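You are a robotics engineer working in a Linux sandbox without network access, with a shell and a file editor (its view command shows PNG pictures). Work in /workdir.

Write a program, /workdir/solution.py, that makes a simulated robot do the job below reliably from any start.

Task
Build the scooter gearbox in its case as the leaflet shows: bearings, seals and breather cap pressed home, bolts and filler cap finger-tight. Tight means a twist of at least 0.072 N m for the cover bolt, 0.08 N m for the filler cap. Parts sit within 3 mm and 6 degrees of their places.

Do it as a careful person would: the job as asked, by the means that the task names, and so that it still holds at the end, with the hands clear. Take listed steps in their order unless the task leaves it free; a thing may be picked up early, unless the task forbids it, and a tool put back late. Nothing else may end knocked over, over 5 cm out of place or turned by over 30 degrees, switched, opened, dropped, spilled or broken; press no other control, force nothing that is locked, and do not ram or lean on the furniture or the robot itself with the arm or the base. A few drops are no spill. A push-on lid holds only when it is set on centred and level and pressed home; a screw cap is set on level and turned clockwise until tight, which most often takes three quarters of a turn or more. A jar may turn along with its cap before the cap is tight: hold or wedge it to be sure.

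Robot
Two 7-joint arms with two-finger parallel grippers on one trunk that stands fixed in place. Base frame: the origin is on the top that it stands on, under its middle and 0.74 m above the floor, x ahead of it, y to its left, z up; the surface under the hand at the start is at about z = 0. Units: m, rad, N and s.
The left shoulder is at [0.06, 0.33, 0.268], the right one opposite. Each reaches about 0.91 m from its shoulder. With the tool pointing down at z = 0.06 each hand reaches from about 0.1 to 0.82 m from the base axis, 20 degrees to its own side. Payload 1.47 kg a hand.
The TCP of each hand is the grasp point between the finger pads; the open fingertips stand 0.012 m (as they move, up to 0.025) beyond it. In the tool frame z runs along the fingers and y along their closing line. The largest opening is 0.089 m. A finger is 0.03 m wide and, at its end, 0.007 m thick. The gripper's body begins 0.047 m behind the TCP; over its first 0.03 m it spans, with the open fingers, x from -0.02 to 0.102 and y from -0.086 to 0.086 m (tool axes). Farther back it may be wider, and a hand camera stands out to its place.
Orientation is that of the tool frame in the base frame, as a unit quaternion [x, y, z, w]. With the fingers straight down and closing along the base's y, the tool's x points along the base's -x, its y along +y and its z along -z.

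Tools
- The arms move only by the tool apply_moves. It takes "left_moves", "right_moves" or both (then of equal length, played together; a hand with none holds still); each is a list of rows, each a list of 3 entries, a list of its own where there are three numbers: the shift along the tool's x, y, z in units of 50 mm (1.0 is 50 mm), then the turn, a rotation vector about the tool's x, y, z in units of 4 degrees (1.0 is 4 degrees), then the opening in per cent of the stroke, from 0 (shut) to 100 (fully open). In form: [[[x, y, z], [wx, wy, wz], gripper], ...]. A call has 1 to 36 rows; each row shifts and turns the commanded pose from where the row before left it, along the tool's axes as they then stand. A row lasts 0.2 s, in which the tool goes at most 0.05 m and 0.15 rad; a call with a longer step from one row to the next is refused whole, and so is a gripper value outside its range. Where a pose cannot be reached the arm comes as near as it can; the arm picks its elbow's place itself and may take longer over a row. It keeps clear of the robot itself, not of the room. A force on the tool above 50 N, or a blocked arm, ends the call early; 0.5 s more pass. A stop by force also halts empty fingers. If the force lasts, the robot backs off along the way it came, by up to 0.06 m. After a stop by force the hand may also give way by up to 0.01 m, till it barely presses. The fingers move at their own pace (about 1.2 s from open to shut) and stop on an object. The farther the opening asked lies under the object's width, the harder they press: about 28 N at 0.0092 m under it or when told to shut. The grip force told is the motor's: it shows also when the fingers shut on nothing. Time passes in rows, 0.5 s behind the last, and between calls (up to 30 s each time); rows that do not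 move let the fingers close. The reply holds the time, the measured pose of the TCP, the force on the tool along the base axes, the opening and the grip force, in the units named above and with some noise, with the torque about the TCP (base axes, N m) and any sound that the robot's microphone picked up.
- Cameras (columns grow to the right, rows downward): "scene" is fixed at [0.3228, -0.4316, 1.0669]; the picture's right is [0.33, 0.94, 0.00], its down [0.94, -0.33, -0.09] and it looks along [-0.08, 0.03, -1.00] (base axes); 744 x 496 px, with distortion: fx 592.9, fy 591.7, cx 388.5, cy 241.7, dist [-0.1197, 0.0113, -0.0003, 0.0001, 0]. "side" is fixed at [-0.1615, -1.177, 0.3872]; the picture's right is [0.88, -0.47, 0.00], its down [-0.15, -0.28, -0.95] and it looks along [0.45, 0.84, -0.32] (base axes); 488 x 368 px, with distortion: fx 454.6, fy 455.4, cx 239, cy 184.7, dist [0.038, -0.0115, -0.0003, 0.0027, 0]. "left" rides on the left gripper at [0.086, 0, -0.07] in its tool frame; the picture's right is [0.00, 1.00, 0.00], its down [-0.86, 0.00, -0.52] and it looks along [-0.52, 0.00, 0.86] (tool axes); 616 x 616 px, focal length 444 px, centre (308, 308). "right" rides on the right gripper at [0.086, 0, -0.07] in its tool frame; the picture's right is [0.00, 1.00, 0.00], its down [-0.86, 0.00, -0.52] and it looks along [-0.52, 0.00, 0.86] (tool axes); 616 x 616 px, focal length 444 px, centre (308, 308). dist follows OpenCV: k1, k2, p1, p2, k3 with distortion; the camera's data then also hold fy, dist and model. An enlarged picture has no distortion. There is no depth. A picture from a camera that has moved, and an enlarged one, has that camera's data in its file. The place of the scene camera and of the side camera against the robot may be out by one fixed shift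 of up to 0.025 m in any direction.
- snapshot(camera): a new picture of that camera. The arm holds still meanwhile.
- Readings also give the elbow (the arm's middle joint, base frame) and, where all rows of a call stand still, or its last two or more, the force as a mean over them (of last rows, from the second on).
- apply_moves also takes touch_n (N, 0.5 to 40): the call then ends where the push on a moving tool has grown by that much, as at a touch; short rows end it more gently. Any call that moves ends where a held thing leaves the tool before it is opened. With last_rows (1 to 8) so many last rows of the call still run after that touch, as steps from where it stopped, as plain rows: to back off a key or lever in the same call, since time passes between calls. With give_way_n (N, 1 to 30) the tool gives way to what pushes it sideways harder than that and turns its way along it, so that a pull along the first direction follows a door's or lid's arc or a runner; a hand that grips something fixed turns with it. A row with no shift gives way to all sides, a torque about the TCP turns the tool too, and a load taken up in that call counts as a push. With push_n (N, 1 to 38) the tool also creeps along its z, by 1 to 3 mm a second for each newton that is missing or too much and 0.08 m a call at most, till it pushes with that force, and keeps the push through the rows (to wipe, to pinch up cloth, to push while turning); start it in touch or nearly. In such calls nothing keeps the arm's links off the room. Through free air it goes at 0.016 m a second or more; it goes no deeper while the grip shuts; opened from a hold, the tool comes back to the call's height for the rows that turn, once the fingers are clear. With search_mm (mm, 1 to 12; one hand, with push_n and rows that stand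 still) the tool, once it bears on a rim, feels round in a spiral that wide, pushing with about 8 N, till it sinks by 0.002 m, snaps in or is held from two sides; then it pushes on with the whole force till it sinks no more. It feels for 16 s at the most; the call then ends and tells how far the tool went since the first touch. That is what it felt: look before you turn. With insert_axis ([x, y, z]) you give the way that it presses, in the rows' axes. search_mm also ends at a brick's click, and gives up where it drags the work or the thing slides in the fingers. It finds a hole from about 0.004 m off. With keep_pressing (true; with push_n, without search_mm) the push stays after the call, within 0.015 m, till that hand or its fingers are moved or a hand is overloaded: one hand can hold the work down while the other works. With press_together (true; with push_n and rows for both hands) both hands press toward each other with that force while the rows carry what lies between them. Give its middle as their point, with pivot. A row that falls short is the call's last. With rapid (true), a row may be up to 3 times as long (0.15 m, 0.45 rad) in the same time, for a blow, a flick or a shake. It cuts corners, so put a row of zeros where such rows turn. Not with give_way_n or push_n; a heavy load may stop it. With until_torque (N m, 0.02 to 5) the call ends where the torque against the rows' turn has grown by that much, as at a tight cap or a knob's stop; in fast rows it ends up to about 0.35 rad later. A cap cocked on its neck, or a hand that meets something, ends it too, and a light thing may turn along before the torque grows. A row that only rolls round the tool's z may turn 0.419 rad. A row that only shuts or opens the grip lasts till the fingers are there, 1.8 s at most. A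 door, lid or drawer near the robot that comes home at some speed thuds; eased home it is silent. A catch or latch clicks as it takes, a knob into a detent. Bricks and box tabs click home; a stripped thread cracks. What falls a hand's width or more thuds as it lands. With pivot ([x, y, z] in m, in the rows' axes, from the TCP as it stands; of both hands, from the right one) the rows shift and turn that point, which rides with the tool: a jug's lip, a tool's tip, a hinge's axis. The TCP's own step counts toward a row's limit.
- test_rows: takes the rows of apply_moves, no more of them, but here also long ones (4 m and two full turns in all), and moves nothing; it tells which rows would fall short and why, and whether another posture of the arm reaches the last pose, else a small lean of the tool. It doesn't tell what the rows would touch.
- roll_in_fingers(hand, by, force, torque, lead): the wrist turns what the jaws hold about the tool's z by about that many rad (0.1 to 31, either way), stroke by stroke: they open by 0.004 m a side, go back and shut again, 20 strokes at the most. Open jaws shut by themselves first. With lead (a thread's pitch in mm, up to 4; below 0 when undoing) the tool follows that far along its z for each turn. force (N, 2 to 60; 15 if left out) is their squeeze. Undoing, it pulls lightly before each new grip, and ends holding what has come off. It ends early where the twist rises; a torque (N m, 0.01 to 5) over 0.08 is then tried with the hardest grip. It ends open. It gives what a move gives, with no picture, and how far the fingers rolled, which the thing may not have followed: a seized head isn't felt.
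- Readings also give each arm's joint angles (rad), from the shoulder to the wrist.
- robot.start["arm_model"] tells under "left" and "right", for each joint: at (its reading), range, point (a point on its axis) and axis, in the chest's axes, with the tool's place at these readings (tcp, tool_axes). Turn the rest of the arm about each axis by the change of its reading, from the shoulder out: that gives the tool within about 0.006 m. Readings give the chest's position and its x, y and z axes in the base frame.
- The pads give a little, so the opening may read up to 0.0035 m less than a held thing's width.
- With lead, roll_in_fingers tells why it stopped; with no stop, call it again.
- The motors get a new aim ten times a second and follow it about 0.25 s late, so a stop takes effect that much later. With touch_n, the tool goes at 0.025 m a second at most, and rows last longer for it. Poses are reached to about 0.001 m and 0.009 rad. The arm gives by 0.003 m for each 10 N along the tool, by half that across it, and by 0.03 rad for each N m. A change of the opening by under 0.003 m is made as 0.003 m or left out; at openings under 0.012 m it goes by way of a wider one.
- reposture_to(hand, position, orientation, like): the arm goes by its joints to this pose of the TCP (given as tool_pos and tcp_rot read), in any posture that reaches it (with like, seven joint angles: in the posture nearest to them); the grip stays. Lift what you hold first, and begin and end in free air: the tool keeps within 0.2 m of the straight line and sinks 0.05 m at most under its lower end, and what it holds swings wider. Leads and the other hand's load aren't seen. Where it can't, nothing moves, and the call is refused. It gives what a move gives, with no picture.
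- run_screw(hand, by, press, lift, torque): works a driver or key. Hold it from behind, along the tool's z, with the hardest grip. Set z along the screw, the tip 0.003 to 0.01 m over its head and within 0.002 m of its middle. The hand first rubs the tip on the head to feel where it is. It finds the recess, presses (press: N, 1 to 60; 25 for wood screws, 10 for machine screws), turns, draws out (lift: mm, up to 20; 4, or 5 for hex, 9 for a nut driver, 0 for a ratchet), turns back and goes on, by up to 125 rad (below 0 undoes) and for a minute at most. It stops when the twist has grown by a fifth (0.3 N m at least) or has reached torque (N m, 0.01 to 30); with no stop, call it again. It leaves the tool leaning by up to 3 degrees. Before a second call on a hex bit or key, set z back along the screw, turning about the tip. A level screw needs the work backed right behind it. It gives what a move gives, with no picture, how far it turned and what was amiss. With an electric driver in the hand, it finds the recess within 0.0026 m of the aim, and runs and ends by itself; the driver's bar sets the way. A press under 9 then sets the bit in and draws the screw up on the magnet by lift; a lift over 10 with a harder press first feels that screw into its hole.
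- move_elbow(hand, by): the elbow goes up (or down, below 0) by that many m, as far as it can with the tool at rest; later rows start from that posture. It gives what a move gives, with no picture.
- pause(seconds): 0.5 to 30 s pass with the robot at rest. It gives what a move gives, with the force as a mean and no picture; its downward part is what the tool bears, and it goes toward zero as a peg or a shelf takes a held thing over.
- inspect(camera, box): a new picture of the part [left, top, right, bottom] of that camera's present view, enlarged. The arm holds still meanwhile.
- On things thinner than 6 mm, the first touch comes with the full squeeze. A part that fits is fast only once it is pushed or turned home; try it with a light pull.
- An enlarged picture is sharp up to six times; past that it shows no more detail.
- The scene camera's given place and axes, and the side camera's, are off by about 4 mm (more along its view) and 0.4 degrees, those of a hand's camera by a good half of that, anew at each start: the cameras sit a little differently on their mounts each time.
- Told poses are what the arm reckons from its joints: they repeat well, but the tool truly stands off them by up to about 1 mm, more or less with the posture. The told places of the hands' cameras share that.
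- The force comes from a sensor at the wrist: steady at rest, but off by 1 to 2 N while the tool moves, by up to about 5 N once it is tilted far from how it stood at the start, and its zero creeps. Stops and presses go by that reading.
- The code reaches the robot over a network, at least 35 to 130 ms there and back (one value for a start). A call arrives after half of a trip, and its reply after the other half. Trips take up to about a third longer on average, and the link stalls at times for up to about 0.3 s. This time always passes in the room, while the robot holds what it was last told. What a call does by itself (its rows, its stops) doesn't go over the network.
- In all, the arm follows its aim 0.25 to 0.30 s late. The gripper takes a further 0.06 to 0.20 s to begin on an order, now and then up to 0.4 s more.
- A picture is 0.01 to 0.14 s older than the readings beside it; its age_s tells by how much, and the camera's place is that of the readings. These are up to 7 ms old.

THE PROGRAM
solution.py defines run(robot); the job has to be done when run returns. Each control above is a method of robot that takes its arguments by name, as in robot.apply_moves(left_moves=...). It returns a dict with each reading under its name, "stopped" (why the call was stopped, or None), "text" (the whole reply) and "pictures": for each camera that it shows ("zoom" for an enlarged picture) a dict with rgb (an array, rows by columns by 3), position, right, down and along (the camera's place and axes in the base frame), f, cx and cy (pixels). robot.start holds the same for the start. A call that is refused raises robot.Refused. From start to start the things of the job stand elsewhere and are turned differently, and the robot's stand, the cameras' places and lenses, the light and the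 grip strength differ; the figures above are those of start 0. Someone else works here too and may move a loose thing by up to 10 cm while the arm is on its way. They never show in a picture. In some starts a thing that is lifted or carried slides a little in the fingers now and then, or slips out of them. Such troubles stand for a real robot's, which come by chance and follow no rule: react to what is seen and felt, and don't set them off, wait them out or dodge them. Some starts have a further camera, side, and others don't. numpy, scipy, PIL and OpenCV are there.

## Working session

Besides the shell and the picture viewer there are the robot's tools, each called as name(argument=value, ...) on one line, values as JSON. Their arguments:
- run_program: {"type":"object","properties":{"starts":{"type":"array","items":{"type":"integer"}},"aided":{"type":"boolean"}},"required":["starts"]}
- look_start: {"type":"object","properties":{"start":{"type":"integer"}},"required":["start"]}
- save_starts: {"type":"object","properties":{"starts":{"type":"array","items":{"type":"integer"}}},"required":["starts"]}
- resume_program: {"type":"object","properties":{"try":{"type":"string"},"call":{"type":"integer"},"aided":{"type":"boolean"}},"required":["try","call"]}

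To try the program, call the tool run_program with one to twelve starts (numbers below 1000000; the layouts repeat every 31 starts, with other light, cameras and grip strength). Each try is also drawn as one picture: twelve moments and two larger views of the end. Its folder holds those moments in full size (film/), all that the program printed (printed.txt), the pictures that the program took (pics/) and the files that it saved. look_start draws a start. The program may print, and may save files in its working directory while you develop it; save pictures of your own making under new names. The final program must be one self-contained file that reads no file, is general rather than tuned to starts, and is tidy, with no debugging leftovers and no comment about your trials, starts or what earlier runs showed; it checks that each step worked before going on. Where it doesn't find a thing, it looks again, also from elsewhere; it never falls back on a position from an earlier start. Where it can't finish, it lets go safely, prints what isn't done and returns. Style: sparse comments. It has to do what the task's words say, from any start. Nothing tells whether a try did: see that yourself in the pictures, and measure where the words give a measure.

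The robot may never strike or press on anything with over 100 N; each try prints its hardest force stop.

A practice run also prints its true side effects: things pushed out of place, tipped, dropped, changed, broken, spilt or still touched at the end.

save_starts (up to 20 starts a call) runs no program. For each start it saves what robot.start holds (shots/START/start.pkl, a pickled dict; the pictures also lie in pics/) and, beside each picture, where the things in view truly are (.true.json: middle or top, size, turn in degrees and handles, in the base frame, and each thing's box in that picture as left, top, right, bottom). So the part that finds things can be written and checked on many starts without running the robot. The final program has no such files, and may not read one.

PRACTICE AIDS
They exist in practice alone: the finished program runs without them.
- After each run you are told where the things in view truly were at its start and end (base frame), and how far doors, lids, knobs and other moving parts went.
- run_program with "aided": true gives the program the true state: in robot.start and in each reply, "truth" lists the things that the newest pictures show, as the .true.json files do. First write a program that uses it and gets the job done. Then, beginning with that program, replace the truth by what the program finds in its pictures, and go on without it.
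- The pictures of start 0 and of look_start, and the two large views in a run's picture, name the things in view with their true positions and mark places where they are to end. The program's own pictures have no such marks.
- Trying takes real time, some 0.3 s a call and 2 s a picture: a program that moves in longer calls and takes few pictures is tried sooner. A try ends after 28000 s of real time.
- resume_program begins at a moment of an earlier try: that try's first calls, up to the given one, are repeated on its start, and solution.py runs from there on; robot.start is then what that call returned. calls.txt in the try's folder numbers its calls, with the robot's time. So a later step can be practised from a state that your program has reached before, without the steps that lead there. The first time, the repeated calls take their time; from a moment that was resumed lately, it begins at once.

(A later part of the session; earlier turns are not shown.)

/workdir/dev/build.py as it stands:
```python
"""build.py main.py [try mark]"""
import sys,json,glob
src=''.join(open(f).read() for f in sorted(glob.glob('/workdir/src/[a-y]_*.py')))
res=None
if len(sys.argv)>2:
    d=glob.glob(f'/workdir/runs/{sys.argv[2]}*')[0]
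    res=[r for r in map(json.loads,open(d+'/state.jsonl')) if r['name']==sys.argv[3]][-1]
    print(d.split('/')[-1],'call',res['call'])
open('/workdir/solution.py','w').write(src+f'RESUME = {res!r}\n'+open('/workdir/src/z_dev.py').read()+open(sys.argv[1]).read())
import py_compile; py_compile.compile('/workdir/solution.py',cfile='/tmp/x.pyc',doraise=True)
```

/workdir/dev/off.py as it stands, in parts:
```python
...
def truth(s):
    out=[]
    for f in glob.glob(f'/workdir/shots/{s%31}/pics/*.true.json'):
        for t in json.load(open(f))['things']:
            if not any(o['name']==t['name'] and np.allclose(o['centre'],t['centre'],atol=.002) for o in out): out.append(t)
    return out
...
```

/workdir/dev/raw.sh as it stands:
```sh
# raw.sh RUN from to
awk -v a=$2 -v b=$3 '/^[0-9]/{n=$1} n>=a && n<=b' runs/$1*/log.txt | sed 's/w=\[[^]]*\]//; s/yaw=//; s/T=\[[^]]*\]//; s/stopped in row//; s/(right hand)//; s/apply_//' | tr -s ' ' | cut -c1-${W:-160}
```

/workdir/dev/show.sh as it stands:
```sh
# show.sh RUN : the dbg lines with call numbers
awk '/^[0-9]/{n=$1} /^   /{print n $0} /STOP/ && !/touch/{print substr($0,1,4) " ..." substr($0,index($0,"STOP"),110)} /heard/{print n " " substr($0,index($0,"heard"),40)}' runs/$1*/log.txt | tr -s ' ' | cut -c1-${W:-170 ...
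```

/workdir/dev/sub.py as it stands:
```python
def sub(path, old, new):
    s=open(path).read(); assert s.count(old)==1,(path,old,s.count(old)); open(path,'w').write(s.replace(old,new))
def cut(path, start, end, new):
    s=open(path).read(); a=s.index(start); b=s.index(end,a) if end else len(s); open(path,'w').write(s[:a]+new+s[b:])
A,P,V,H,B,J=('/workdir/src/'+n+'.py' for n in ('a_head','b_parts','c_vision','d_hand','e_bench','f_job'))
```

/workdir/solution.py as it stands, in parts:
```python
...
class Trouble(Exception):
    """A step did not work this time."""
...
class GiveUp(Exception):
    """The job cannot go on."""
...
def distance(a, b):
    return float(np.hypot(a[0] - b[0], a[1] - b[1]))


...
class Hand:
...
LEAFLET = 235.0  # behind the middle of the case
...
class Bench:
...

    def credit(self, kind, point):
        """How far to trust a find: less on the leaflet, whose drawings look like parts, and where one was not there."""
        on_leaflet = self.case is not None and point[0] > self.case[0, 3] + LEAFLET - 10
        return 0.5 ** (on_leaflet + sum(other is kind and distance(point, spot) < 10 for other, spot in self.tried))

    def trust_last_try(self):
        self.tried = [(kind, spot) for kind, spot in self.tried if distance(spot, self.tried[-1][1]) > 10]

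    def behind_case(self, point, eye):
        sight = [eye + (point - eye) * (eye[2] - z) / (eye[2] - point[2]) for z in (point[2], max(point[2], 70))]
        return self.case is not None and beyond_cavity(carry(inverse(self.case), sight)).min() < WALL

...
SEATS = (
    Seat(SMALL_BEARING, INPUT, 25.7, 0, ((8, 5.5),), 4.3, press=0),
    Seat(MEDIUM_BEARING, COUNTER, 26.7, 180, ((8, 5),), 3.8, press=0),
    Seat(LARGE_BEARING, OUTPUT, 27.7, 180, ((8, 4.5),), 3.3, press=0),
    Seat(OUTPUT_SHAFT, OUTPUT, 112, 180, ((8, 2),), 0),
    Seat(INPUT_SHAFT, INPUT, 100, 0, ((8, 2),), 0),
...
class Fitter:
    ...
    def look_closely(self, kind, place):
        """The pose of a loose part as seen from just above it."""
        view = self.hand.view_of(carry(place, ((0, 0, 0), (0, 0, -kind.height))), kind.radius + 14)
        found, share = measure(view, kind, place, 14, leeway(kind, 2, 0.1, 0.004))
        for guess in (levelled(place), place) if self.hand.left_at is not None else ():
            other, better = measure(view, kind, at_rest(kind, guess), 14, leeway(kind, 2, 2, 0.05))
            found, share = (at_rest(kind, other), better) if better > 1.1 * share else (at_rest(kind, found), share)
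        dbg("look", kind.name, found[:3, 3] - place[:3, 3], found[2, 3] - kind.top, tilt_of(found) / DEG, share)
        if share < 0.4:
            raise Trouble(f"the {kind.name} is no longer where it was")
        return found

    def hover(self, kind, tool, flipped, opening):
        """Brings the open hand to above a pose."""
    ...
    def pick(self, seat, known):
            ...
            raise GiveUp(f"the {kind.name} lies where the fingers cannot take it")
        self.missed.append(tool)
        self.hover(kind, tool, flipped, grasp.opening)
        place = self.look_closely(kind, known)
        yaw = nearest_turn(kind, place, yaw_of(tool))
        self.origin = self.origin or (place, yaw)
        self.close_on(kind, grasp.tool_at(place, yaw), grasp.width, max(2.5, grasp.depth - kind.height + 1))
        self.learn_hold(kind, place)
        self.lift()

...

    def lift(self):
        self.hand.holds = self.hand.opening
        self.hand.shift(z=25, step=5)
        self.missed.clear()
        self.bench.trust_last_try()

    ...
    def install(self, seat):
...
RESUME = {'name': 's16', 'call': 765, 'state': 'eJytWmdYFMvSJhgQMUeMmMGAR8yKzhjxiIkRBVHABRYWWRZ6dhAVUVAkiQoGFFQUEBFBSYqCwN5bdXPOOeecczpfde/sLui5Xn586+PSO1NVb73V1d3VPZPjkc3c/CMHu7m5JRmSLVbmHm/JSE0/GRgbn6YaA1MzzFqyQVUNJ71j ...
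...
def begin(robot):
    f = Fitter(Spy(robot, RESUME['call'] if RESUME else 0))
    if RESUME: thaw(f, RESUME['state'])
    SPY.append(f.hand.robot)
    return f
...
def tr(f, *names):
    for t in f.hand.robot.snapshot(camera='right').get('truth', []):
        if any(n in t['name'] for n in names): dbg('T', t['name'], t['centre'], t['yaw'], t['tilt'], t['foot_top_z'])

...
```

resume_program(try="053_start769", call=765)

```text
start 769: the program ran to its end; ended at 2151 s after 484 calls; force stops 0; side effects: none; picture: runs/080_start769/film.png
truly, at the start (base frame, m): input shaft middle [0.418, -0.358, 0.047], turned -103.0 degrees; countershaft middle [0.399, -0.441, 0.032], turned -103.0 degrees; output shaft middle [0.38, -0.524, 0.052], turned -103.0 degrees; final gear middle [0.26, -0.63, 0.011], turned -67.0 degrees; thrust washer middle [0.366, -0.603, 0.015], turned -95.0 degrees; hollow dowel middle [0.116, -0.607, 0.009], turned -106.0 degrees; hollow dowel middle [0.153, -0.75, 0.009], turned -120.0 degrees; case gasket middle [0.385, -0.145, 0.013], turned -90.0 degrees; gearbox cover middle [0.207, -0.137, 0.009], turned -101.0 degrees; small ball bearing middle [0.074, -0.546, 0.005], turned -74.0 degrees; medium ball bearing middle [0.115, -0.662, 0.006], turned -114.0 degrees; large ball bearing middle [0.043, -0.636, 0.006], turned -80.0 degrees; cover bolt middle [0.404, -0.657, 0.018], turned -87.0 degrees; cover bolt middle [0.406, -0.693, 0.018], turned -87.0 degrees; cover bolt middle [0.408, -0.729, 0.018], turned -87.0 degrees; cover bolt middle [0.409, -0.765, 0.018], turned -87.0 degrees
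truly, at the end (base frame, m): input shaft middle [0.24, -0.373, 0.059], turned -115.0 degrees; countershaft middle [0.24, -0.423, 0.045], turned -110.0 degrees; output shaft middle [0.24, -0.477, 0.066], turned -112.0 degrees; final gear middle [0.24, -0.477, 0.054], turned -49.0 degrees; thrust washer middle [0.24, -0.423, 0.059], turned -85.0 degrees; hollow dowel middle [0.298, -0.413, 0.065], turned -51.0 degrees; hollow dowel middle [0.179, -0.475, 0.065], turned -115.0 degrees; case gasket middle [0.239, -0.432, 0.065], turned -90.0 degrees; gearbox cover middle [0.239, -0.432, 0.074], turned -90.0 degrees; small ball bearing middle [0.24, -0.373, 0.021], turned -4.0 degrees; medium ball bearing middle [0.24, -0.423, 0.022], turned -64.0 degrees; large ball bearing middle [0.24, -0.477, 0.022], turned -31.0 degrees; cover bolt middle [0.205, -0.343, 0.064], turned -96.0 degrees; cover bolt middle [0.285, -0.518, 0.064], turned -49.0 degrees; cover bolt middle [0.195, -0.518, 0.065], turned -143.0 degrees; cover bolt middle [0.275, -0.343, 0.064], turned 133.0 degrees
the output seal did not hold and has been turned over; starting over
the input seal did not hold and has been turned over; starting over
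```

```bash
cd /workdir; bash dev/show.sh 080 | grep -v "sighting\|lined\|locate\|carry\| hold\| ref\|second\|roll\|usual\|look" | tail -70
```

```text
 ##### 16
772 grip 31.20 [ 0.39 -0.21 0.55] [-0.3 0. 0.4] 28.20
774 turn over [ 80. -700. 9.] 180.00 20.00
805 fed 0.04 [-0.2 1.6 6.1]
841 found [ 80.7 -702.65 4.5 ] 0.00
847 grip 31.60 [-0.28 0.25 0.71] [-0.3 0. 0.4] 27.90
863 fed 25.71 [ 0.3 -0.1 0. ]
869 fed 0.31 [0.3 0.1 0.1]
873 touch 0.64
875 press 0.34 [-4.2 3.2 14.3] False
877 press 0.54 [-7.1 5.1 27.1] False
880 press 0.54 [-4.4 3.9 37. ] False
890 grip 31.20 [ 0.1 -2.14 0.51] [-2.4 1.8 3.3] 18.50
891 turn over [ 80. -700. 9.] 180.00 20.00
920 fed -0.01 [-0.5 2.1 7.5]
959 found [ 80.8 -704.32 4.5 ] 0.00
965 grip 31.60 [-0.34 0. 0.11] [0.1 0.3 0.4] 28.60
983 fed 25.66 [ 0. 0. -0.1]
990 fed 2.06 [-3.1 3.1 7.7]
995 touch 1.88
997 press 1.48 [-3.6 3. 14.3] False
998 heard: snap
1000 press 0.58 [-5.3 4.1 28.5] True
1001 ...STOP stopped in row 5 (right hand): the held thing left the tool; the commanded pose is now the measured one
1004 sight output seal [ 0.01 -0.45 1.26] [ 0.11 -0.94] 0.58
1006 ##### 17
1015 grip 26.00 [-0.49 -0.17 0.01] [-0.1 -0.1 0.3] 28.10
1017 turn over [ 80. -700. 9.] 180.00 20.00
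1045 fed 0.09 [0. 1.2 5.4]
1086 found [ 84.93 -700.2 4.5 ] 0.00
1094 grip 25.60 [-0.45 0.02 0.4 ] [-0.1 -0.2 0.4] 28.00
1112 fed 14.12 [-0.2 -0.3 0.2]
1117 fed 1.32 [ 0.4 -0.2 0.1]
1121 touch 0.53
1123 press 0.43 [-0.7 0.8 14.5] False
1125 press 0.43 [-2.9 1. 29.4] False
1128 press 0.33 [-4.1 -0.8 42. ] False
1129 ...STOP stopped in row 6 (right hand): the held thing left the tool; the commanded pose is now the measured one
1138 grip 25.20 [ 0.59 -0.46 0.61] [ 0. -0.3 0.3] 17.10
1139 turn over [ 80. -700. 9.] 180.00 20.00
1164 fed -0.03 [0. 1.2 5.5]
1204 found [ 83.32 -700.32 4.5 ] 0.00
1212 grip 25.20 [0.19 0.29 0.7 ] [-0.3 -0.2 0.3] 27.50
1228 fed 13.75 [ 0.1 -0.1 0.3]
1234 fed 1.55 [ 0. -0.2 3.4]
1239 touch 1.96
1241 press 1.36 [-2.8 -0.4 14.2] False
1242 heard: snap
1243 press 0.56 [-3.8 1. 33.4] True
1244 ...STOP stopped in row 4 (right hand): the held thing left the tool; the commanded pose is now the measured one
1247 sight input seal [ 0.26 -1.35 2.27] [ 0.2 -1.43] 0.64
```

```bash
cd /workdir; cat > dev/flat.py <<'EOF'
def run(robot):
    f = begin(robot); hand = f.hand
    hand.aim = hand.pose; hand.asked = hand.opening; hand.holds = 0
    seat = SEATS[N]
    f.bench.loose = [t for t in f.bench.loose if t[0] is not seat.kind]
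    at = [np.array(AT, float)]; _find = f.find
    def find(seat):
        if at: hand.left_at = at.pop()
        return _find(seat)
    f.find = find
    try: f.install(seat)
    except GiveUp as e: print(e)
    tr(f, seat.kind.name.split()[-1]); del f.find
EOF
python dev/build.py dev/flat.py 053_start769 s7; echo "N = 7; AT = (280, -590, 50)" >> solution.py; tail -3 runs/064_start769/calls.txt
```

```text
053_start769 call 312
529 653.3 s apply_moves
530 654.1 s apply_moves
531 654.1 s snapshot
```

resume_program(try="064_start769", call=531, aided=true)

```text
start 769: the program ran to its end; ended at 2378 s after 1374 calls; force stops 1, the hardest at 50 N; side effects: none; picture: runs/081_start769/film.png
truly, at the start (base frame, m): input shaft middle [0.418, -0.358, 0.047], turned -103.0 degrees; countershaft middle [0.399, -0.441, 0.032], turned -103.0 degrees; output shaft middle [0.38, -0.524, 0.052], turned -103.0 degrees; final gear middle [0.26, -0.63, 0.011], turned -67.0 degrees; thrust washer middle [0.366, -0.603, 0.015], turned -95.0 degrees; hollow dowel middle [0.116, -0.607, 0.009], turned -106.0 degrees; hollow dowel middle [0.153, -0.75, 0.009], turned -120.0 degrees; case gasket middle [0.385, -0.145, 0.013], turned -90.0 degrees; gearbox cover middle [0.207, -0.137, 0.009], turned -101.0 degrees; small ball bearing middle [0.074, -0.546, 0.005], turned -74.0 degrees; medium ball bearing middle [0.115, -0.662, 0.006], turned -114.0 degrees; large ball bearing middle [0.043, -0.636, 0.006], turned -80.0 degrees; cover bolt middle [0.404, -0.657, 0.018], turned -87.0 degrees; cover bolt middle [0.406, -0.693, 0.018], turned -87.0 degrees; cover bolt middle [0.408, -0.729, 0.018], turned -87.0 degrees; cover bolt middle [0.409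, -0.765, 0.018], turned -87.0 degrees
truly, at the end (base frame, m): input shaft middle [0.24, -0.373, 0.059], turned -113.0 degrees; countershaft middle [0.24, -0.423, 0.045], turned -110.0 degrees; output shaft middle [0.24, -0.477, 0.066], turned -113.0 degrees; final gear middle [0.24, -0.477, 0.054], turned -50.0 degrees; thrust washer middle [0.366, -0.561, 0.001], turned -59.0 degrees; hollow dowel middle [0.116, -0.607, 0.009], turned -106.0 degrees; hollow dowel middle [0.153, -0.75, 0.009], turned -120.0 degrees; case gasket middle [0.385, -0.145, 0.013], turned -90.0 degrees; gearbox cover middle [0.207, -0.137, 0.009], turned -101.0 degrees; small ball bearing middle [0.24, -0.373, 0.021], turned -4.0 degrees; medium ball bearing middle [0.24, -0.423, 0.022], turned -64.0 degrees; large ball bearing middle [0.24, -0.477, 0.022], turned -31.0 degrees; cover bolt middle [0.443, -0.667, 0.018], turned -30.0 degrees; cover bolt middle [0.418, -0.694, 0.018], turned -118.0 degrees; cover bolt middle [0.394, -0.721, 0.018], turned 33.0 degrees; cover bolt middle [0.37, -0.748, 0.018], turned -87.0 degrees
the fingers met something beside the thrust washer; starting over
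the fingers missed the thrust washer; starting over
the fingers met something beside the thrust washer; starting over
the fingers missed the thrust washer; starting over
the fingers met something beside the thrust washer; starting over
the fingers met something beside the thrust washer; starting over
the fingers missed the thrust washer; starting over
the fingers missed the thrust washer; starting over
the part slipped out of the fingers; starting over
the arm met something on its way; starting over
the fingers met something beside the thrust washer; starting over
the fingers missed the thrust washer; starting over
the fingers met something beside the thrust washer; starting over
the fingers met something beside the thrust washer; starting over
the fingers met something beside the thrust washer; starting over
the thrust washer could not be fitted
```

```bash
cd /workdir; bash dev/show.sh 081 | grep -v "sighting\|lined\|locate\|carry" | tail -50
```

```text
1464 second [ 418.27 -692.13 15.83] 0.47 59.11
1472 second [ 422.31 -694.55 19.67] 0.37 50.01
1473 second [ 393. -720.9 22.31] 0.36 60.43
1476 second [ 417.89 -692.56 14.59] 0.49 53.57
1477 second [ 392. -721.01 14.06] 0.42 50.78
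1491 second [ 366.18 -560.42 0.42] 0.47 1.89
1492 second [ 451.56 -679.77 -30.82] 0.00 53.03
1495 second [ 366.38 -560.82 2.56] 0.47 1.62
1496 second [ 455.27 -677.64 -37.38] 0.00 53.38
1503 second [ 365.98 -560.47 -0.31] 0.46 0.77
1506 second [ 365.91 -560.39 -0.03] 0.47 0.91
1513 second [ 443.09 -663.97 18.19] 0.48 57.92
1516 second [ 442.24 -664.21 18.36] 0.53 59.26
1524 second [ 447.91 -668.18 -3.23] 0.00 47.67
1525 second [ 422.28 -694.52 21.53] 0.30 54.66
1528 second [ 446.6 -668.41 0.06] 0.00 44.34
1529 second [ 419.05 -700.04 0.47] 0.00 40.41
1545 second [ 450.05 -677.4 -34.76] 0.00 27.72
1548 second [ 448.53 -672.42 -7.57] 0.00 33.09
1558 second [ 366.45 -560.73 1.2 ] 0.47 4.60
1561 second [ 366.71 -560.92 1.8 ] 0.47 3.65
1567 found [ 417.89 -692.56 14.59] 53.57
1567 usual -170.85 53.57
1567 odd -16.08 (array([-0.28, -0.3 , -0.91]), np.float64(26.0), np.float64(0.0))
1571 TROUBLE the fingers met something beside the thrust washer
1583 second [ 443.06 -664.8 19.16] 0.43 55.99
1584 second [ 418.59 -693.32 21.76] 0.33 56.40
1585 second [ 393.8 -720.27 19.31] 0.29 61.48
1588 second [ 442.61 -665.6 27.23] 0.46 52.83
1589 second [ 417.7 -693.83 17.04] 0.43 54.54
1590 second [ 393.28 -721.36 17.64] 0.39 62.59
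1598 second [ 447.08 -667.88 18.05] 0.35 51.93
1599 second [ 419.27 -699.02 6.66] 0.21 42.20
1602 second [ 445.9 -667.62 20.06] 0.49 52.42
1603 second [ 419.61 -699.56 -3. ] 0.00 39.99
1613 second [ 368.74 -748.96 21.92] 0.37 51.26
1616 second [ 368.79 -749.25 21.19] 0.50 49.94
1623 second [ 367.15 -748.43 18.47] 0.36 52.20
1626 second [ 366.8 -748.21 17.72] 0.48 53.69
1633 second [ 366.19 -560.35 -0.77] 0.47 6.63
1636 second [ 366.65 -560.65 1.65] 0.47 1.23
1643 second [ 365.91 -561.14 -1.79] 0.46 1.32
1646 second [ 365.88 -561.16 1.43] 0.47 0.22
1659 second [ 366.58 -561.01 1.77] 0.46 3.65
1662 second [ 366.49 -561.06 2.38] 0.48 0.70
1680 found [ 445.9 -667.62 20.06] 52.42
1680 usual -107.09 52.42
1680 odd -1.38 (array([ 0.08, 0.53, -0.84]), np.float64(26.0), np.float64(0.0))
1684 TROUBLE the fingers met something beside the thrust washer
1686 T thrust washer [0.366, -0.561, 0.001] -59.00 0 [0.0, 0.002]
```

```bash
cd /workdir && bash dev/show.sh 081 | grep -v "sighting\|lined\|locate\|carry\|second" | head -70; python - <<'EOF'
import json
last=None
for l in open('/workdir/runs/081_start769/truth.jsonl'):
    d=json.loads(l); w=[(t[1],t[3]) for t in d['t'] if 'washer' in t[0]]
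    if w and w!=last: print(d['n'],w); last=w
EOF
```

```text
328 found [ 363.89 -561.01 1. ] 0.00
328 usual 4.97 0.00
331 look thrust washer [ 0.41 -0.12 0. ] -14.00 0.00 1.00
333 TROUBLE the fingers met something beside the thrust washer
350 found [ 364.11 -561.67 1. ] 0.00
350 usual 4.20 0.00
353 look thrust washer [0.16 0.66 0. ] -14.00 0.00 0.97
361 grip 20.40 [2.7 0.03 2.57] [-0.2 0. 0.2] 27.50
361 TROUBLE the fingers missed the thrust washer
379 found [ 363.93 -560.94 1. ] 0.00
379 usual -2.79 0.00
382 look thrust washer [ 0.28 -0.23 0. ] -14.00 0.00 1.00
384 TROUBLE the fingers met something beside the thrust washer
410 found [ 363.79 -561.42 1. ] 0.00
410 usual -6.24 0.00
413 look thrust washer [0.03 0.3 0. ] -14.00 0.00 0.97
420 grip 20.40 [ 1.77 -2.16 2.87] [-0.3 0.6 0.9] 28.20
420 TROUBLE the fingers missed the thrust washer
504 found [ 366.17 -561.02 1. ] 0.00
504 usual -10.92 0.00
507 look thrust washer [-0.07 0.12 -0. ] -14.00 0.00 1.00
509 TROUBLE the fingers met something beside the thrust washer
608 found [ 404.1 -695.39 11.48] 57.36
608 usual -139.26 57.36
608 odd -17.91 (array([ 0.13, -0.27, -0.95]), np.float64(25.954820431755373), np.float64(8.537736462515939e-07))
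611 TROUBLE the fingers met something beside the thrust washer
720 found [ 403.24 -656.81 17.2 ] 53.65
720 usual -116.56 53.65
720 odd -5.82 (array([-0.03, -0.11, -0.99]), np.float64(25.98076211353316), np.float64(8.537736462515939e-07))
730 grip 20.90 [ 2.01 -1.69 1.45] [-0.9 1.5 4. ] 21.20
730 TROUBLE the fingers missed the thrust washer
833 found [ 396. -730.75 26.28] 53.42
833 usual -125.72 53.42
833 odd 2.11 (array([-0.34, -0.46, -0.82]), np.float64(25.99775033001047), np.float64(8.537736462515939e-07))
842 grip 16.80 [ 1.45 0.08 -2.68] [-0.1 0.2 0.7] 28.00
842 TROUBLE the fingers missed the thrust washer
945 found [ 392.04 -769.38 24.16] 51.17
945 usual -96.59 51.17
945 odd 4.04 (array([ 0.12, 0.36, -0.93]), np.float64(26.0), np.float64(0.0))
957 grip 26.50 [-0.95 -2.71 -5.8 ] [-0.5 -0.9 3.9] 28.10
958 ...STOP stopped in row 4 (right hand): the held thing left the tool; the commanded pose is now the measured one
958 TROUBLE the part slipped out of the fingers
1075 found [ 414.58 -690.34 16.65] 54.29
1075 usual -116.27 54.29
1075 odd -6.06 (array([-0.05, -0.09, -1. ]), np.float64(25.98076211353316), np.float64(0.0))
1085 ...STOP stopped in row 1 (right hand): the held thing left the tool; the commanded pose is now the measured one
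1086 grip 28.00 [ 0.43 0.43 -9.93] [-0.1 0.4 0.4] 27.80
1087 rest [ 364.31 -561.13 2. ] 240.00 0.00 [ 0.43 0.75 -0.5 ]
1089 ...STOP stopped (right hand): the force on the tool passed its limit at 50 N (the readings are from after the sto
1089 TROUBLE the arm met something on its way
1200 found [ 416.32 -687.66 11.06] 53.62
1200 usual -171.24 53.62
1200 odd -14.07 (array([-0.2 , -0.12, -0.97]), np.float64(25.992053094914098), np.float64(0.0))
1204 TROUBLE the fingers met something beside the thrust washer
1321 found [ 366.59 -743.89 26.79] 49.87
1321 usual -129.66 49.87
1321 odd 6.00 (array([-0.49, -0.07, -0.87]), np.float64(26.0), np.float64(0.0))
1330 grip 16.80 [ 1.55 -0.48 0.78] [-0.2 0.2 1. ] 28.30
1330 TROUBLE the fingers missed the thrust washer
1441 found [ 392.08 -720.12 14.55] 52.86
1441 usual -113.06 52.86
1441 odd -4.67 (array([ 0.53, 0.34, -0.78]), np.float64(26.0), np.float64(0.0))
1445 TROUBLE the fingers met something beside the thrust washer
1567 found [ 417.89 -692.56 14.59] 53.57
1567 usual -170.85 53.57
1567 odd -16.08 (array([-0.28, -0.3 , -0.91]), np.float64(26.0), np.float64(0.0))
1571 TROUBLE the fingers met something beside the thrust washer
1680 found [ 445.9 -667.62 20.06] 52.42
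1680 usual -107.09 52.42
1680 odd -1.38 (array([ 0.08, 0.53, -0.84]), np.float64(26.0), np.float64(0.0))
317 [([0.364, -0.561, 0.001], 0)]
427 [([0.366, -0.561, 0.001], 0)]
```

```bash
cd /workdir && bash dev/raw.sh 081 329 334; bash dev/raw.sh 081 352 361;  bash dev/raw.sh 081 382 384; bash dev/raw.sh 081 413 420; python - <<'EOF'
import cv2, numpy as np, glob
fs=sorted(glob.glob('/workdir/runs/081_start769/pics/*.png'))
print(len(fs), fs[:16])
ims=[cv2.resize(cv2.imread(f),(500,500)) for f in (fs[0],'/workdir/runs/081_start769/fit_0331.jpg','/workdir/runs/081_start769/fit_0353.jpg')]
cv2.imwrite('/tmp/b.jpg',np.hstack(ims))
EOF
```

```text
329 repost -> t=679 p=[ 353.8 -565.2 210.2] -155.0 tilt=[-9. -4.] F=[-0.2 0.3 0.1] o=88.8/0
330 r5 d=[ 23.6 0. 133.9] g=31.0 -> t=680 p=[ 354.3 -565.4 73.6] -155.1 tilt=[-9. -4.1] F=[-0.3 0. 0. ] o=31.6/0
331 inspec box=[228, 173, 388, 333]
 look thrust washer [ 0.41 -0.12 0. ] -14.00 0.00 1.00
332 r3 d=[ 6.1 0.3 32.4] g=31.0 touch_n=5 -> t=682 p=[ 354.5 -565.6 40.7] -155.0 tilt=[-9. -4.1] F=[-0.4 0.2 0.3] o=31.6/0
333 r6 d=[ 2.4 0. 13.8] g=31.0 touch_n=5 -> t=684 p=[ 354.9 -566.2 39.5] -155.1 tilt=[-9. -4.2] F=[-0.2 0.2 1.4] o=31.6/0 STOP 3 : touch
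 TROUBLE the fingers met something beside the thrust washer
334 r7 d=[ -5.2 0. -29.5] g=31.0 -> t=686 p=[ 355.4 -565.7 69.1] -155.1 tilt=[-8.9 -4.1] F=[-0.6 0.1 -0.4] o=31.6/0
352 r5 d=[ 23.6 0. 133.9] g=31.0 -> t=710 p=[ 365.1 -571.5 73.4] -84.9 tilt=[ 0.6 -10. ] F=[-0.3 0.1 0. ] o=31.6/0
353 inspec box=[228, 175, 388, 335]
 look thrust washer [0.16 0.66 0. ] -14.00 0.00 0.97
354 r3 d=[ 6.4 0.2 32.4] g=31.0 touch_n=5 -> t=712 p=[ 365. -571.9 41.3] -84.9 tilt=[ 0.6 -10. ] F=[-0.4 0.1 0. ] o=31.6/0
355 r6 d=[ 2.4 0. 13.8] g=31.0 touch_n=5 -> t=714 p=[ 366. -571.7 28.6] -84.7 tilt=[ 0.6 -10. ] F=[-0.4 0.4 1.1] o=31.6/0 STOP 6 : touch
356 r2 d=[0.4 0. 2.5] g=31.0 touch_n=2 -> t=715 p=[ 366.2 -571.7 28.7] -84.9 tilt=[ 0.6 -10. ] F=[-0.6 0.5 1. ] o=31.6/0 STOP 2 : touch
357 r3 d=[ 0.6 -0.1 3.2] g=31.0 -> t=716 p=[ 366.8 -571.9 28.4] -84.9 tilt=[ 0.5 -10.1] F=[-1.9 1.6 7.4] o=32.1/1
358 r1 d=[ 0.5 -0.2 1.3] g=31.0 -> t=717 p=[ 366.9 -572. 28.3] -85.0 tilt=[ 0.4 -10.2] F=[-2. 1.5 9.4] o=32.1/1
359 r1 d=[ 0.4 -0.3 0.7] g=31.0 -> t=718 p=[ 366.8 -572.1 28.1] -85.0 tilt=[ 0.4 -10.2] F=[-2.9 2. 11.8] o=32.1/2
360 r2 d=[0. 0. 0.] g=0.0 -> t=719 p=[ 367.1 -571.9 29.4] -84.9 tilt=[ 0.9 -10.4] F=[-3.2 1.4 13.3] o=20.4/28
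361 r3 d=[-2.2 2.4 -5.9] g=0.0 -> t=720 p=[ 367.9 -571.4 29.6] -84.7 tilt=[ 0.5 -10.1] F=[-0.2 0. 0.2] o=20.4/28
 grip 20.40 [2.7 0.03 2.57] [-0.2 0. 0.2] 27.50
 TROUBLE the fingers missed the thrust washer
382 inspec box=[226, 174, 386, 334]
 look thrust washer [ 0.28 -0.23 0. ] -14.00 0.00 1.00
383 r3 d=[ 5.8 0.4 32.5] g=31.0 touch_n=5 -> t=748 p=[ 357.1 -568.5 41. ] -135.0 tilt=[-6.9 -7.2] F=[-0.1 0.3 0.2] o=30.8/0
384 r6 d=[ 2.4 0. 13.8] g=31.0 touch_n=5 -> t=750 p=[ 357.4 -569. 37.3] -135.0 tilt=[-6.9 -7.3] F=[-0.3 1.2 2.3] o=30.8/0 STOP 4 : touch
 TROUBLE the fingers met something beside the thrust washer
413 inspec box=[228, 172, 389, 333]
 look thrust washer [0.03 0.3 0. ] -14.00 0.00 0.97
414 r3 d=[ 6. 0.1 32.4] g=31.0 touch_n=5 -> t=791 p=[ 364.6 -572.2 41.1] -85.2 tilt=[ 1. -9.9] F=[-0.5 0.2 0.2] o=30.4/0
415 r6 d=[ 2.4 0. 13.8] g=31.0 touch_n=5 -> t=793 p=[ 365.1 -572. 28. ] -85.2 tilt=[ 1.1 -9.9] F=[-0.9 0.8 3.6] o=30.4/0
416 r2 d=[0.4 0. 2.5] g=31.0 touch_n=2 -> t=794 p=[ 365.4 -571.9 28.1] -85.2 tilt=[ 1. -9.9] F=[-0.5 0.7 1.6] o=30.4/0 STOP 2 : touch
417 r3 d=[ 0.6 -0.1 3.1] g=31.0 -> t=795 p=[ 365.4 -571.8 27.8] -85.2 tilt=[ 1.2 -10.1] F=[-0.7 0.8 6.1] o=30.8/1
418 r2 d=[ 0.4 -0.1 1.7] g=31.0 -> t=796 p=[ 366. -572. 27.4] -85.1 tilt=[ 1.3 -10. ] F=[-1.5 3.7 12. ] o=31.2/2
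419 r2 d=[0. 0. 0.] g=0.0 -> t=798 p=[ 366.5 -573.6 29.6] -85.0 tilt=[ 1.3 -10.3] F=[-1.9 0.6 12.7] o=20.4/28
420 r3 d=[-3.5 1.7 -5.9] g=0.0 -> t=799 p=[ 366.5 -573.7 29.9] -84.9 tilt=[ 1. -9.9] F=[-0.3 0.6 0.9] o=20.4/28
 grip 20.40 [ 1.77 -2.16 2.87] [-0.3 0.6 0.9] 28.20
 TROUBLE the fingers missed the thrust washer
574 ['/workdir/runs/081_start769/pics/1014_zoom.png', '/workdir/runs/081_start769/pics/1015_zoom.png', '/workdir/runs/081_start769/pics/1016_zoom.png', '/workdir/runs/081_start769/pics/1017_zoom.png', '/workdir/runs/081_start769/pics/1020_zoom.png', '/workdir/runs/081_start769/pics/1021_zoom.png', '/workdir/runs/081_start769/pics/1022_zoom.png', '/workdir/runs/081_start769/pics/1025_zoom.png', '/workdir/runs/081_start769/pics/1026_zoom.png', '/workdir/runs/081_start769/pics/1027_zoom.png', '/workdir/runs/081_start769/pics/1030_zoom.png', '/workdir/runs/081_start769/pics/1031_zoom.png', '/workdir/runs/081_start769/pics/1032_zoom.png', '/workdir/runs/081_start769/pics/1035_zoom.png', '/workdir/runs/081_start769/pics/1036_zoom.png', '/workdir/runs/081_start769/pics/1039_zoom.png']
```

View /tmp/b.jpg

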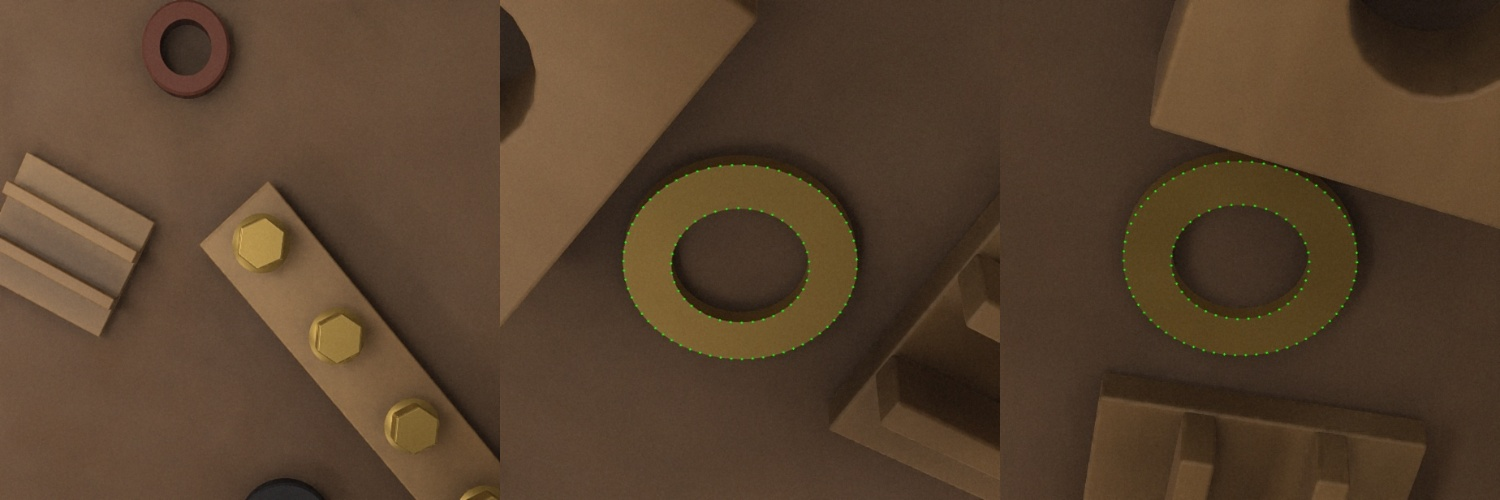

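```bash
cd /workdir && python - <<'EOF'
exec(open('/workdir/dev/sub.py').read())
cut(B,"    def credit(self","    def trust_last_try",'''    def credit(self, kind, point):
        """How far to trust a find: less on the leaflet's drawings, on other small parts and where one was not there."""
        on_leaflet = self.case is not None and point[0] > self.case[0, 3] + LEAFLET - 10
        on_other = any(other is not kind and other.radius < 25 and distance(point, place[:3, 3]) < other.radius + 4
                       for other, place in self.loose)
        misses = sum(other is kind and distance(point, spot) < 10 for other, spot in self.tried)
        return 0.5 ** (on_leaflet + 3 * on_other + misses)

''')
sub(J,"""            raise Trouble(f"the {kind.name} is no longer where it was")
""","""            raise Trouble(f"the {kind.name} is no longer where it was")
        if share > 0.85:
            self.bench.trust_last_try()
""")
EOF
python dev/build.py dev/flat.py 069_start769 flat; echo "N = 10; AT = (110, -600, 50)" >> solution.py; sed -n 455,457p runs/069_start769/calls.txt
```

```text
069_start769 call 456
455 579.9 s apply_moves
456 580.6 s apply_moves
457 581.8 s apply_moves
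```

```bash
cd /workdir && python - <<'EOF'
exec(open('/workdir/dev/sub.py').read())
cut(B,"    def trust_last_try","    def behind_case",'''    def trust(self, place):
        self.tried = [(kind, spot) for kind, spot in self.tried if distance(spot, place[:3, 3]) > 20]

''')
sub(J,"""        if share > 0.85:
            self.bench.trust_last_try()
""","""        if share > 0.85:
            self.bench.trust(place)
""")
sub(J,"""    def lift(self):""","""    def lift(self, place):""")
sub(J,"self.bench.trust_last_try()","self.bench.trust(place)")
s=open(J).read().replace("self.lift()","self.lift(place)"); open(J,'w').write(s)
EOF
python dev/build.py dev/flat.py 069_start769 flat; echo "N = 10; AT = (110, -600, 50)" >> solution.py; cat >> dev/flat.py <<'EOF'
_use = Hand.use
def use(self, control, **k):
    if self.robot.n > RESUME['call'] + 200 and not self.holds: raise GiveUp('too many calls')
    return _use(self, control, **k)
Hand.use = use
EOF
python dev/build.py dev/flat.py 069_start769 flat; echo "N = 10; AT = (110, -600, 50)" >> solution.py
```

```text
069_start769 call 456
069_start769 call 456
```

resume_program(try="069_start769", call=456, aided=true)

```text
start 769: the program ran to its end; ended at 659 s after 56 calls; force stops 0; side effects: none; picture: runs/082_start769/film.png
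truly, at the start (base frame, m): input shaft middle [0.418, -0.358, 0.047], turned -103.0 degrees; countershaft middle [0.399, -0.441, 0.032], turned -103.0 degrees; output shaft middle [0.38, -0.524, 0.052], turned -103.0 degrees; final gear middle [0.26, -0.63, 0.011], turned -67.0 degrees; thrust washer middle [0.366, -0.603, 0.015], turned -95.0 degrees; hollow dowel middle [0.116, -0.607, 0.009], turned -106.0 degrees; hollow dowel middle [0.153, -0.75, 0.009], turned -120.0 degrees; case gasket middle [0.385, -0.145, 0.013], turned -90.0 degrees; gearbox cover middle [0.207, -0.137, 0.009], turned -101.0 degrees; small ball bearing middle [0.074, -0.546, 0.005], turned -74.0 degrees; medium ball bearing middle [0.115, -0.662, 0.006], turned -114.0 degrees; large ball bearing middle [0.043, -0.636, 0.006], turned -80.0 degrees; cover bolt middle [0.404, -0.657, 0.018], turned -87.0 degrees; cover bolt middle [0.406, -0.693, 0.018], turned -87.0 degrees; cover bolt middle [0.408, -0.729, 0.018], turned -87.0 degrees; cover bolt middle [0.409, -0.765, 0.018], turned -87.0 degrees
truly, at the end (base frame, m): input shaft middle [0.24, -0.373, 0.059], turned -113.0 degrees; countershaft middle [0.24, -0.423, 0.045], turned -110.0 degrees; output shaft middle [0.24, -0.477, 0.066], turned -113.0 degrees; final gear middle [0.24, -0.477, 0.054], turned -50.0 degrees; thrust washer middle [0.24, -0.423, 0.059], turned -84.0 degrees; hollow dowel middle [0.298, -0.413, 0.065], turned -51.0 degrees; hollow dowel middle [0.179, -0.475, 0.065], turned -114.0 degrees; case gasket middle [0.239, -0.432, 0.065], turned -90.0 degrees; gearbox cover middle [0.207, -0.137, 0.009], turned -101.0 degrees; small ball bearing middle [0.24, -0.373, 0.021], turned -4.0 degrees;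 medium ball bearing middle [0.24, -0.423, 0.022], turned -64.0 degrees; large ball bearing middle [0.24, -0.477, 0.022], turned -28.0 degrees; cover bolt middle [0.404, -0.657, 0.018], turned -87.0 degrees; cover bolt middle [0.406, -0.693, 0.018], turned -87.0 degrees; cover bolt middle [0.408, -0.729, 0.018], turned -87.0 degrees; cover bolt middle [0.409, -0.765, 0.018], turned -87.0 degrees
```

```bash
cd /workdir; bash dev/show.sh 082 | tail -50
```

```text
467 sighting [ 110.7 -632.95 0.24] 0.87/0
470 second [ 110.51 -632.76 -0.26] 0.87 0.35
474 sighting [ 109.38 -632.9 0.05] 0.87/0
477 second [ 109.34 -633.13 0.17] 0.87 0.03
477 found [ 109.34 -633.13 0.6 ] 0.00
477 usual 3.15 0.00
482 look gasket [ 0.89 0.52 -0. ] -12.00 0.00 1.00
489 grip 5.60 [-0.84 -1.92 0.28] [-0.4 0.6 0.7] 10.70
490 ref [ 13.11 -50.07 23.96] [ 13.17 -49.47 23.95] [ 13.21 -49.47 23.87] [-9.79 0.07] 0.73
491 carry [ 31. 78. 78. 126. 126. 126. 126. 126. 126. 126.] 36.25
493 hold [ 13.17 -49.47 23.95] [ 0.27 -0.03 -0.04] -0.17 [-9.75 -0.12] 0.64
494 locate [ 0.22 -0.03 -0.01] -0.03 0.62
496 hold [ 13.48 -49.49 23.83] [-0.28 0.03 0.31] 0.03 [-9.72 -0.05] 0.64
497 locate [ 0.28 0.06 -0.07] -0.07 0.49
498 lined [-0.03 -1.43 0.87]
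500 lined [-0.13 -0.23 0.67]
506 fed 4.88 [ 0. 0.3 -0.2]
510 sight gasket [-0.44 -0.18 -0.16] [ 0. -0.08] 0.84
511 T case gasket [0.239, -0.432, 0.065] -90.00 0 [0.064, 0.066]
```

```bash
cd /workdir && python dev/build.py dev/flat.py 053_start769 s7; echo "N = 7; AT = (320, -490, 50)" >> solution.py
```

```text
053_start769 call 312
```

resume_program(try="058_start769", call=352, aided=true)

```text
start 769: the program ran to its end; ended at 738 s after 202 calls; force stops 0; side effects: gb rest is still touched; gb washer is still touched; picture: runs/083_start769/film.png
truly, at the start (base frame, m): input shaft middle [0.418, -0.358, 0.047], turned -103.0 degrees; countershaft middle [0.399, -0.441, 0.032], turned -103.0 degrees; output shaft middle [0.38, -0.524, 0.052], turned -103.0 degrees; final gear middle [0.26, -0.63, 0.011], turned -67.0 degrees; thrust washer middle [0.366, -0.603, 0.015], turned -95.0 degrees; hollow dowel middle [0.116, -0.607, 0.009], turned -106.0 degrees; hollow dowel middle [0.153, -0.75, 0.009], turned -120.0 degrees; case gasket middle [0.385, -0.145, 0.013], turned -90.0 degrees; gearbox cover middle [0.207, -0.137, 0.009], turned -101.0 degrees; small ball bearing middle [0.074, -0.546, 0.005], turned -74.0 degrees; medium ball bearing middle [0.115, -0.662, 0.006], turned -114.0 degrees; large ball bearing middle [0.043, -0.636, 0.006], turned -80.0 degrees; cover bolt middle [0.404, -0.657, 0.018], turned -87.0 degrees; cover bolt middle [0.406, -0.693, 0.018], turned -87.0 degrees; cover bolt middle [0.408, -0.729, 0.018], turned -87.0 degrees; cover bolt middle [0.409, -0.765, 0.018], turned -87.0 degrees
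truly, at the end (base frame, m): input shaft middle [0.24, -0.373, 0.059], turned -113.0 degrees; countershaft middle [0.24, -0.423, 0.045], turned -110.0 degrees; output shaft middle [0.24, -0.477, 0.066], turned -113.0 degrees; final gear middle [0.24, -0.477, 0.054], turned -50.0 degrees; thrust washer middle [0.375, -0.559, 0.001], turned -64.0 degrees; hollow dowel middle [0.116, -0.607, 0.009], turned -106.0 degrees; hollow dowel middle [0.153, -0.75, 0.009], turned -120.0 degrees; case gasket middle [0.385, -0.145, 0.013], turned -90.0 degrees; gearbox cover middle [0.207, -0.137, 0.009], turned -101.0 degrees; small ball bearing middle [0.24, -0.373, 0.021], turned -4.0 degrees; medium ball bearing middle [0.24, -0.423, 0.022], turned -64.0 degrees; large ball bearing middle [0.24, -0.477, 0.022], turned -31.0 degrees; cover bolt middle [0.404, -0.657, 0.018], turned -87.0 degrees; cover bolt middle [0.406, -0.693, 0.018], turned -87.0 degrees; cover bolt middle [0.408, -0.729, 0.018], turned -87.0 degrees; cover bolt middle [0.409, -0.765, 0.018], turned -87.0 degrees
the fingers met something beside the thrust washer; starting over
the fingers missed the thrust washer; starting over
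the fingers missed the thrust washer; starting over
the fingers met something beside the thrust washer; starting over
the fingers missed the thrust washer; starting over
the fingers met something beside the thrust washer; starting over
the fingers met something beside the thrust washer; starting over
the fingers missed the thrust washer; starting over
too many calls
```

```bash
cd /workdir; bash dev/show.sh 083 | grep -v "sighting\|second" | tail -50
```

```text
328 found [ 362.69 -560.29 1. ] 0.00
328 usual 4.97 0.00
331 look thrust washer [0.26 0.57 0. ] -14.00 0.00 1.00
333 TROUBLE the fingers met something beside the thrust washer
350 found [ 362.45 -559.66 1. ] 0.00
350 usual 4.04 0.00
353 look thrust washer [ 0.63 -0.06 0. ] -14.00 0.00 0.93
361 grip 20.00 [3.21 0.25 2.47] [-0.4 0.4 1.4] 27.20
361 TROUBLE the fingers missed the thrust washer
379 found [ 368.54 -559.13 1. ] 0.00
379 usual -0.41 0.00
382 look thrust washer [0.39 0.17 0. ] -14.00 0.00 0.84
389 grip 20.40 [0.76 0.1 2.87] [-0.2 -0.1 0.4] 27.70
389 TROUBLE the fingers missed the thrust washer
407 found [ 370.35 -558.9 1. ] 0.00
407 usual -4.85 0.00
410 look thrust washer [-0.01 0.04 0. ] -14.00 0.00 0.89
412 TROUBLE the fingers met something beside the thrust washer
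429 found [ 369.96 -559.03 1. ] 0.00
429 usual -9.45 0.00
432 look thrust washer [0.39 0.34 0. ] -14.00 0.00 0.86
440 grip 20.00 [ 0.23 -0.88 2.77] [-1. 1.1 3.7] 27.80
440 TROUBLE the fingers missed the thrust washer
458 found [ 369.85 -559.06 1. ] 0.00
458 usual -14.28 0.00
461 look thrust washer [0.15 0.1 0. ] -14.00 0.00 0.90
463 TROUBLE the fingers met something beside the thrust washer
480 found [ 370.02 -559.09 1. ] 0.00
480 usual -19.67 0.00
483 look thrust washer [0.22 0.25 0. ] -14.00 0.00 1.00
485 TROUBLE the fingers met something beside the thrust washer
502 found [ 369.77 -558.93 1. ] 0.00
502 usual -17.56 0.00
505 look thrust washer [0.37 0.06 0. ] -14.00 0.00 0.85
512 grip 21.10 [ 0.96 -1.53 2.57] [-3.3 0.7 7.5] 24.20
512 TROUBLE the fingers missed the thrust washer
514 T thrust washer [0.375, -0.559, 0.001] -64.00 0 [0.0, 0.002]
```

```bash
cd /workdir && ls && ls src dev && wc -l src/*.py
```

```text
dev
pics
runs
shots
solution.py
src
src_051
src_053
src_061
src_070
src_old
src_pre52
start0
dev:
base0.py
build.py
case_fit.pkl
check.py
dropdata.py
drops.py
drops2.py
drops3.py
entry.py
fake.py
final.py
flat.py
full.py
g1.py
g2.py
g3.py
g4.py
gask3.py
geo.py
h1.py
hunts.py
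inv.py
lint.py
lost.py
m1.py
m10.py
m2.py
m3.py
m4.py
m5.py
m6.py
m7.py
m8.py
m9.py
mkdrop.sh
mont.py
off.py
pull3.py
pull4.py
pull5.py
pull6.py
pull7.py
pull8.py
pull9.py
raw.sh
rect.py
seat.sh
show.sh
sub.py
sum.py
survey_data.py
t1.py
t10.py
t11.py
t12.py
t13.py
t14.py
t15.py
t16.py
t17.py
t18.py
t19.py
t2.py
t20.py
t21.py
t22.py
t23.py
t24.py
t25.py
t3.py
t4.py
t5.py
t6.py
t7.py
t8.py
t9.py
tru.py
w1.py
wash2.py
wash3.py
x_body.py
x_flip.py
x_probe.py
x_reach.py

src:
a_head.py
b_parts.py
c_vision.py
d_hand.py
e_bench.py
f_job.py
g_run.py
z_dev.py
    96 src/a_head.py
   211 src/b_parts.py
   395 src/c_vision.py
   281 src/d_hand.py
   318 src/e_bench.py
   691 src/f_job.py
    20 src/g_run.py
   119 src/z_dev.py
  2131 total
```

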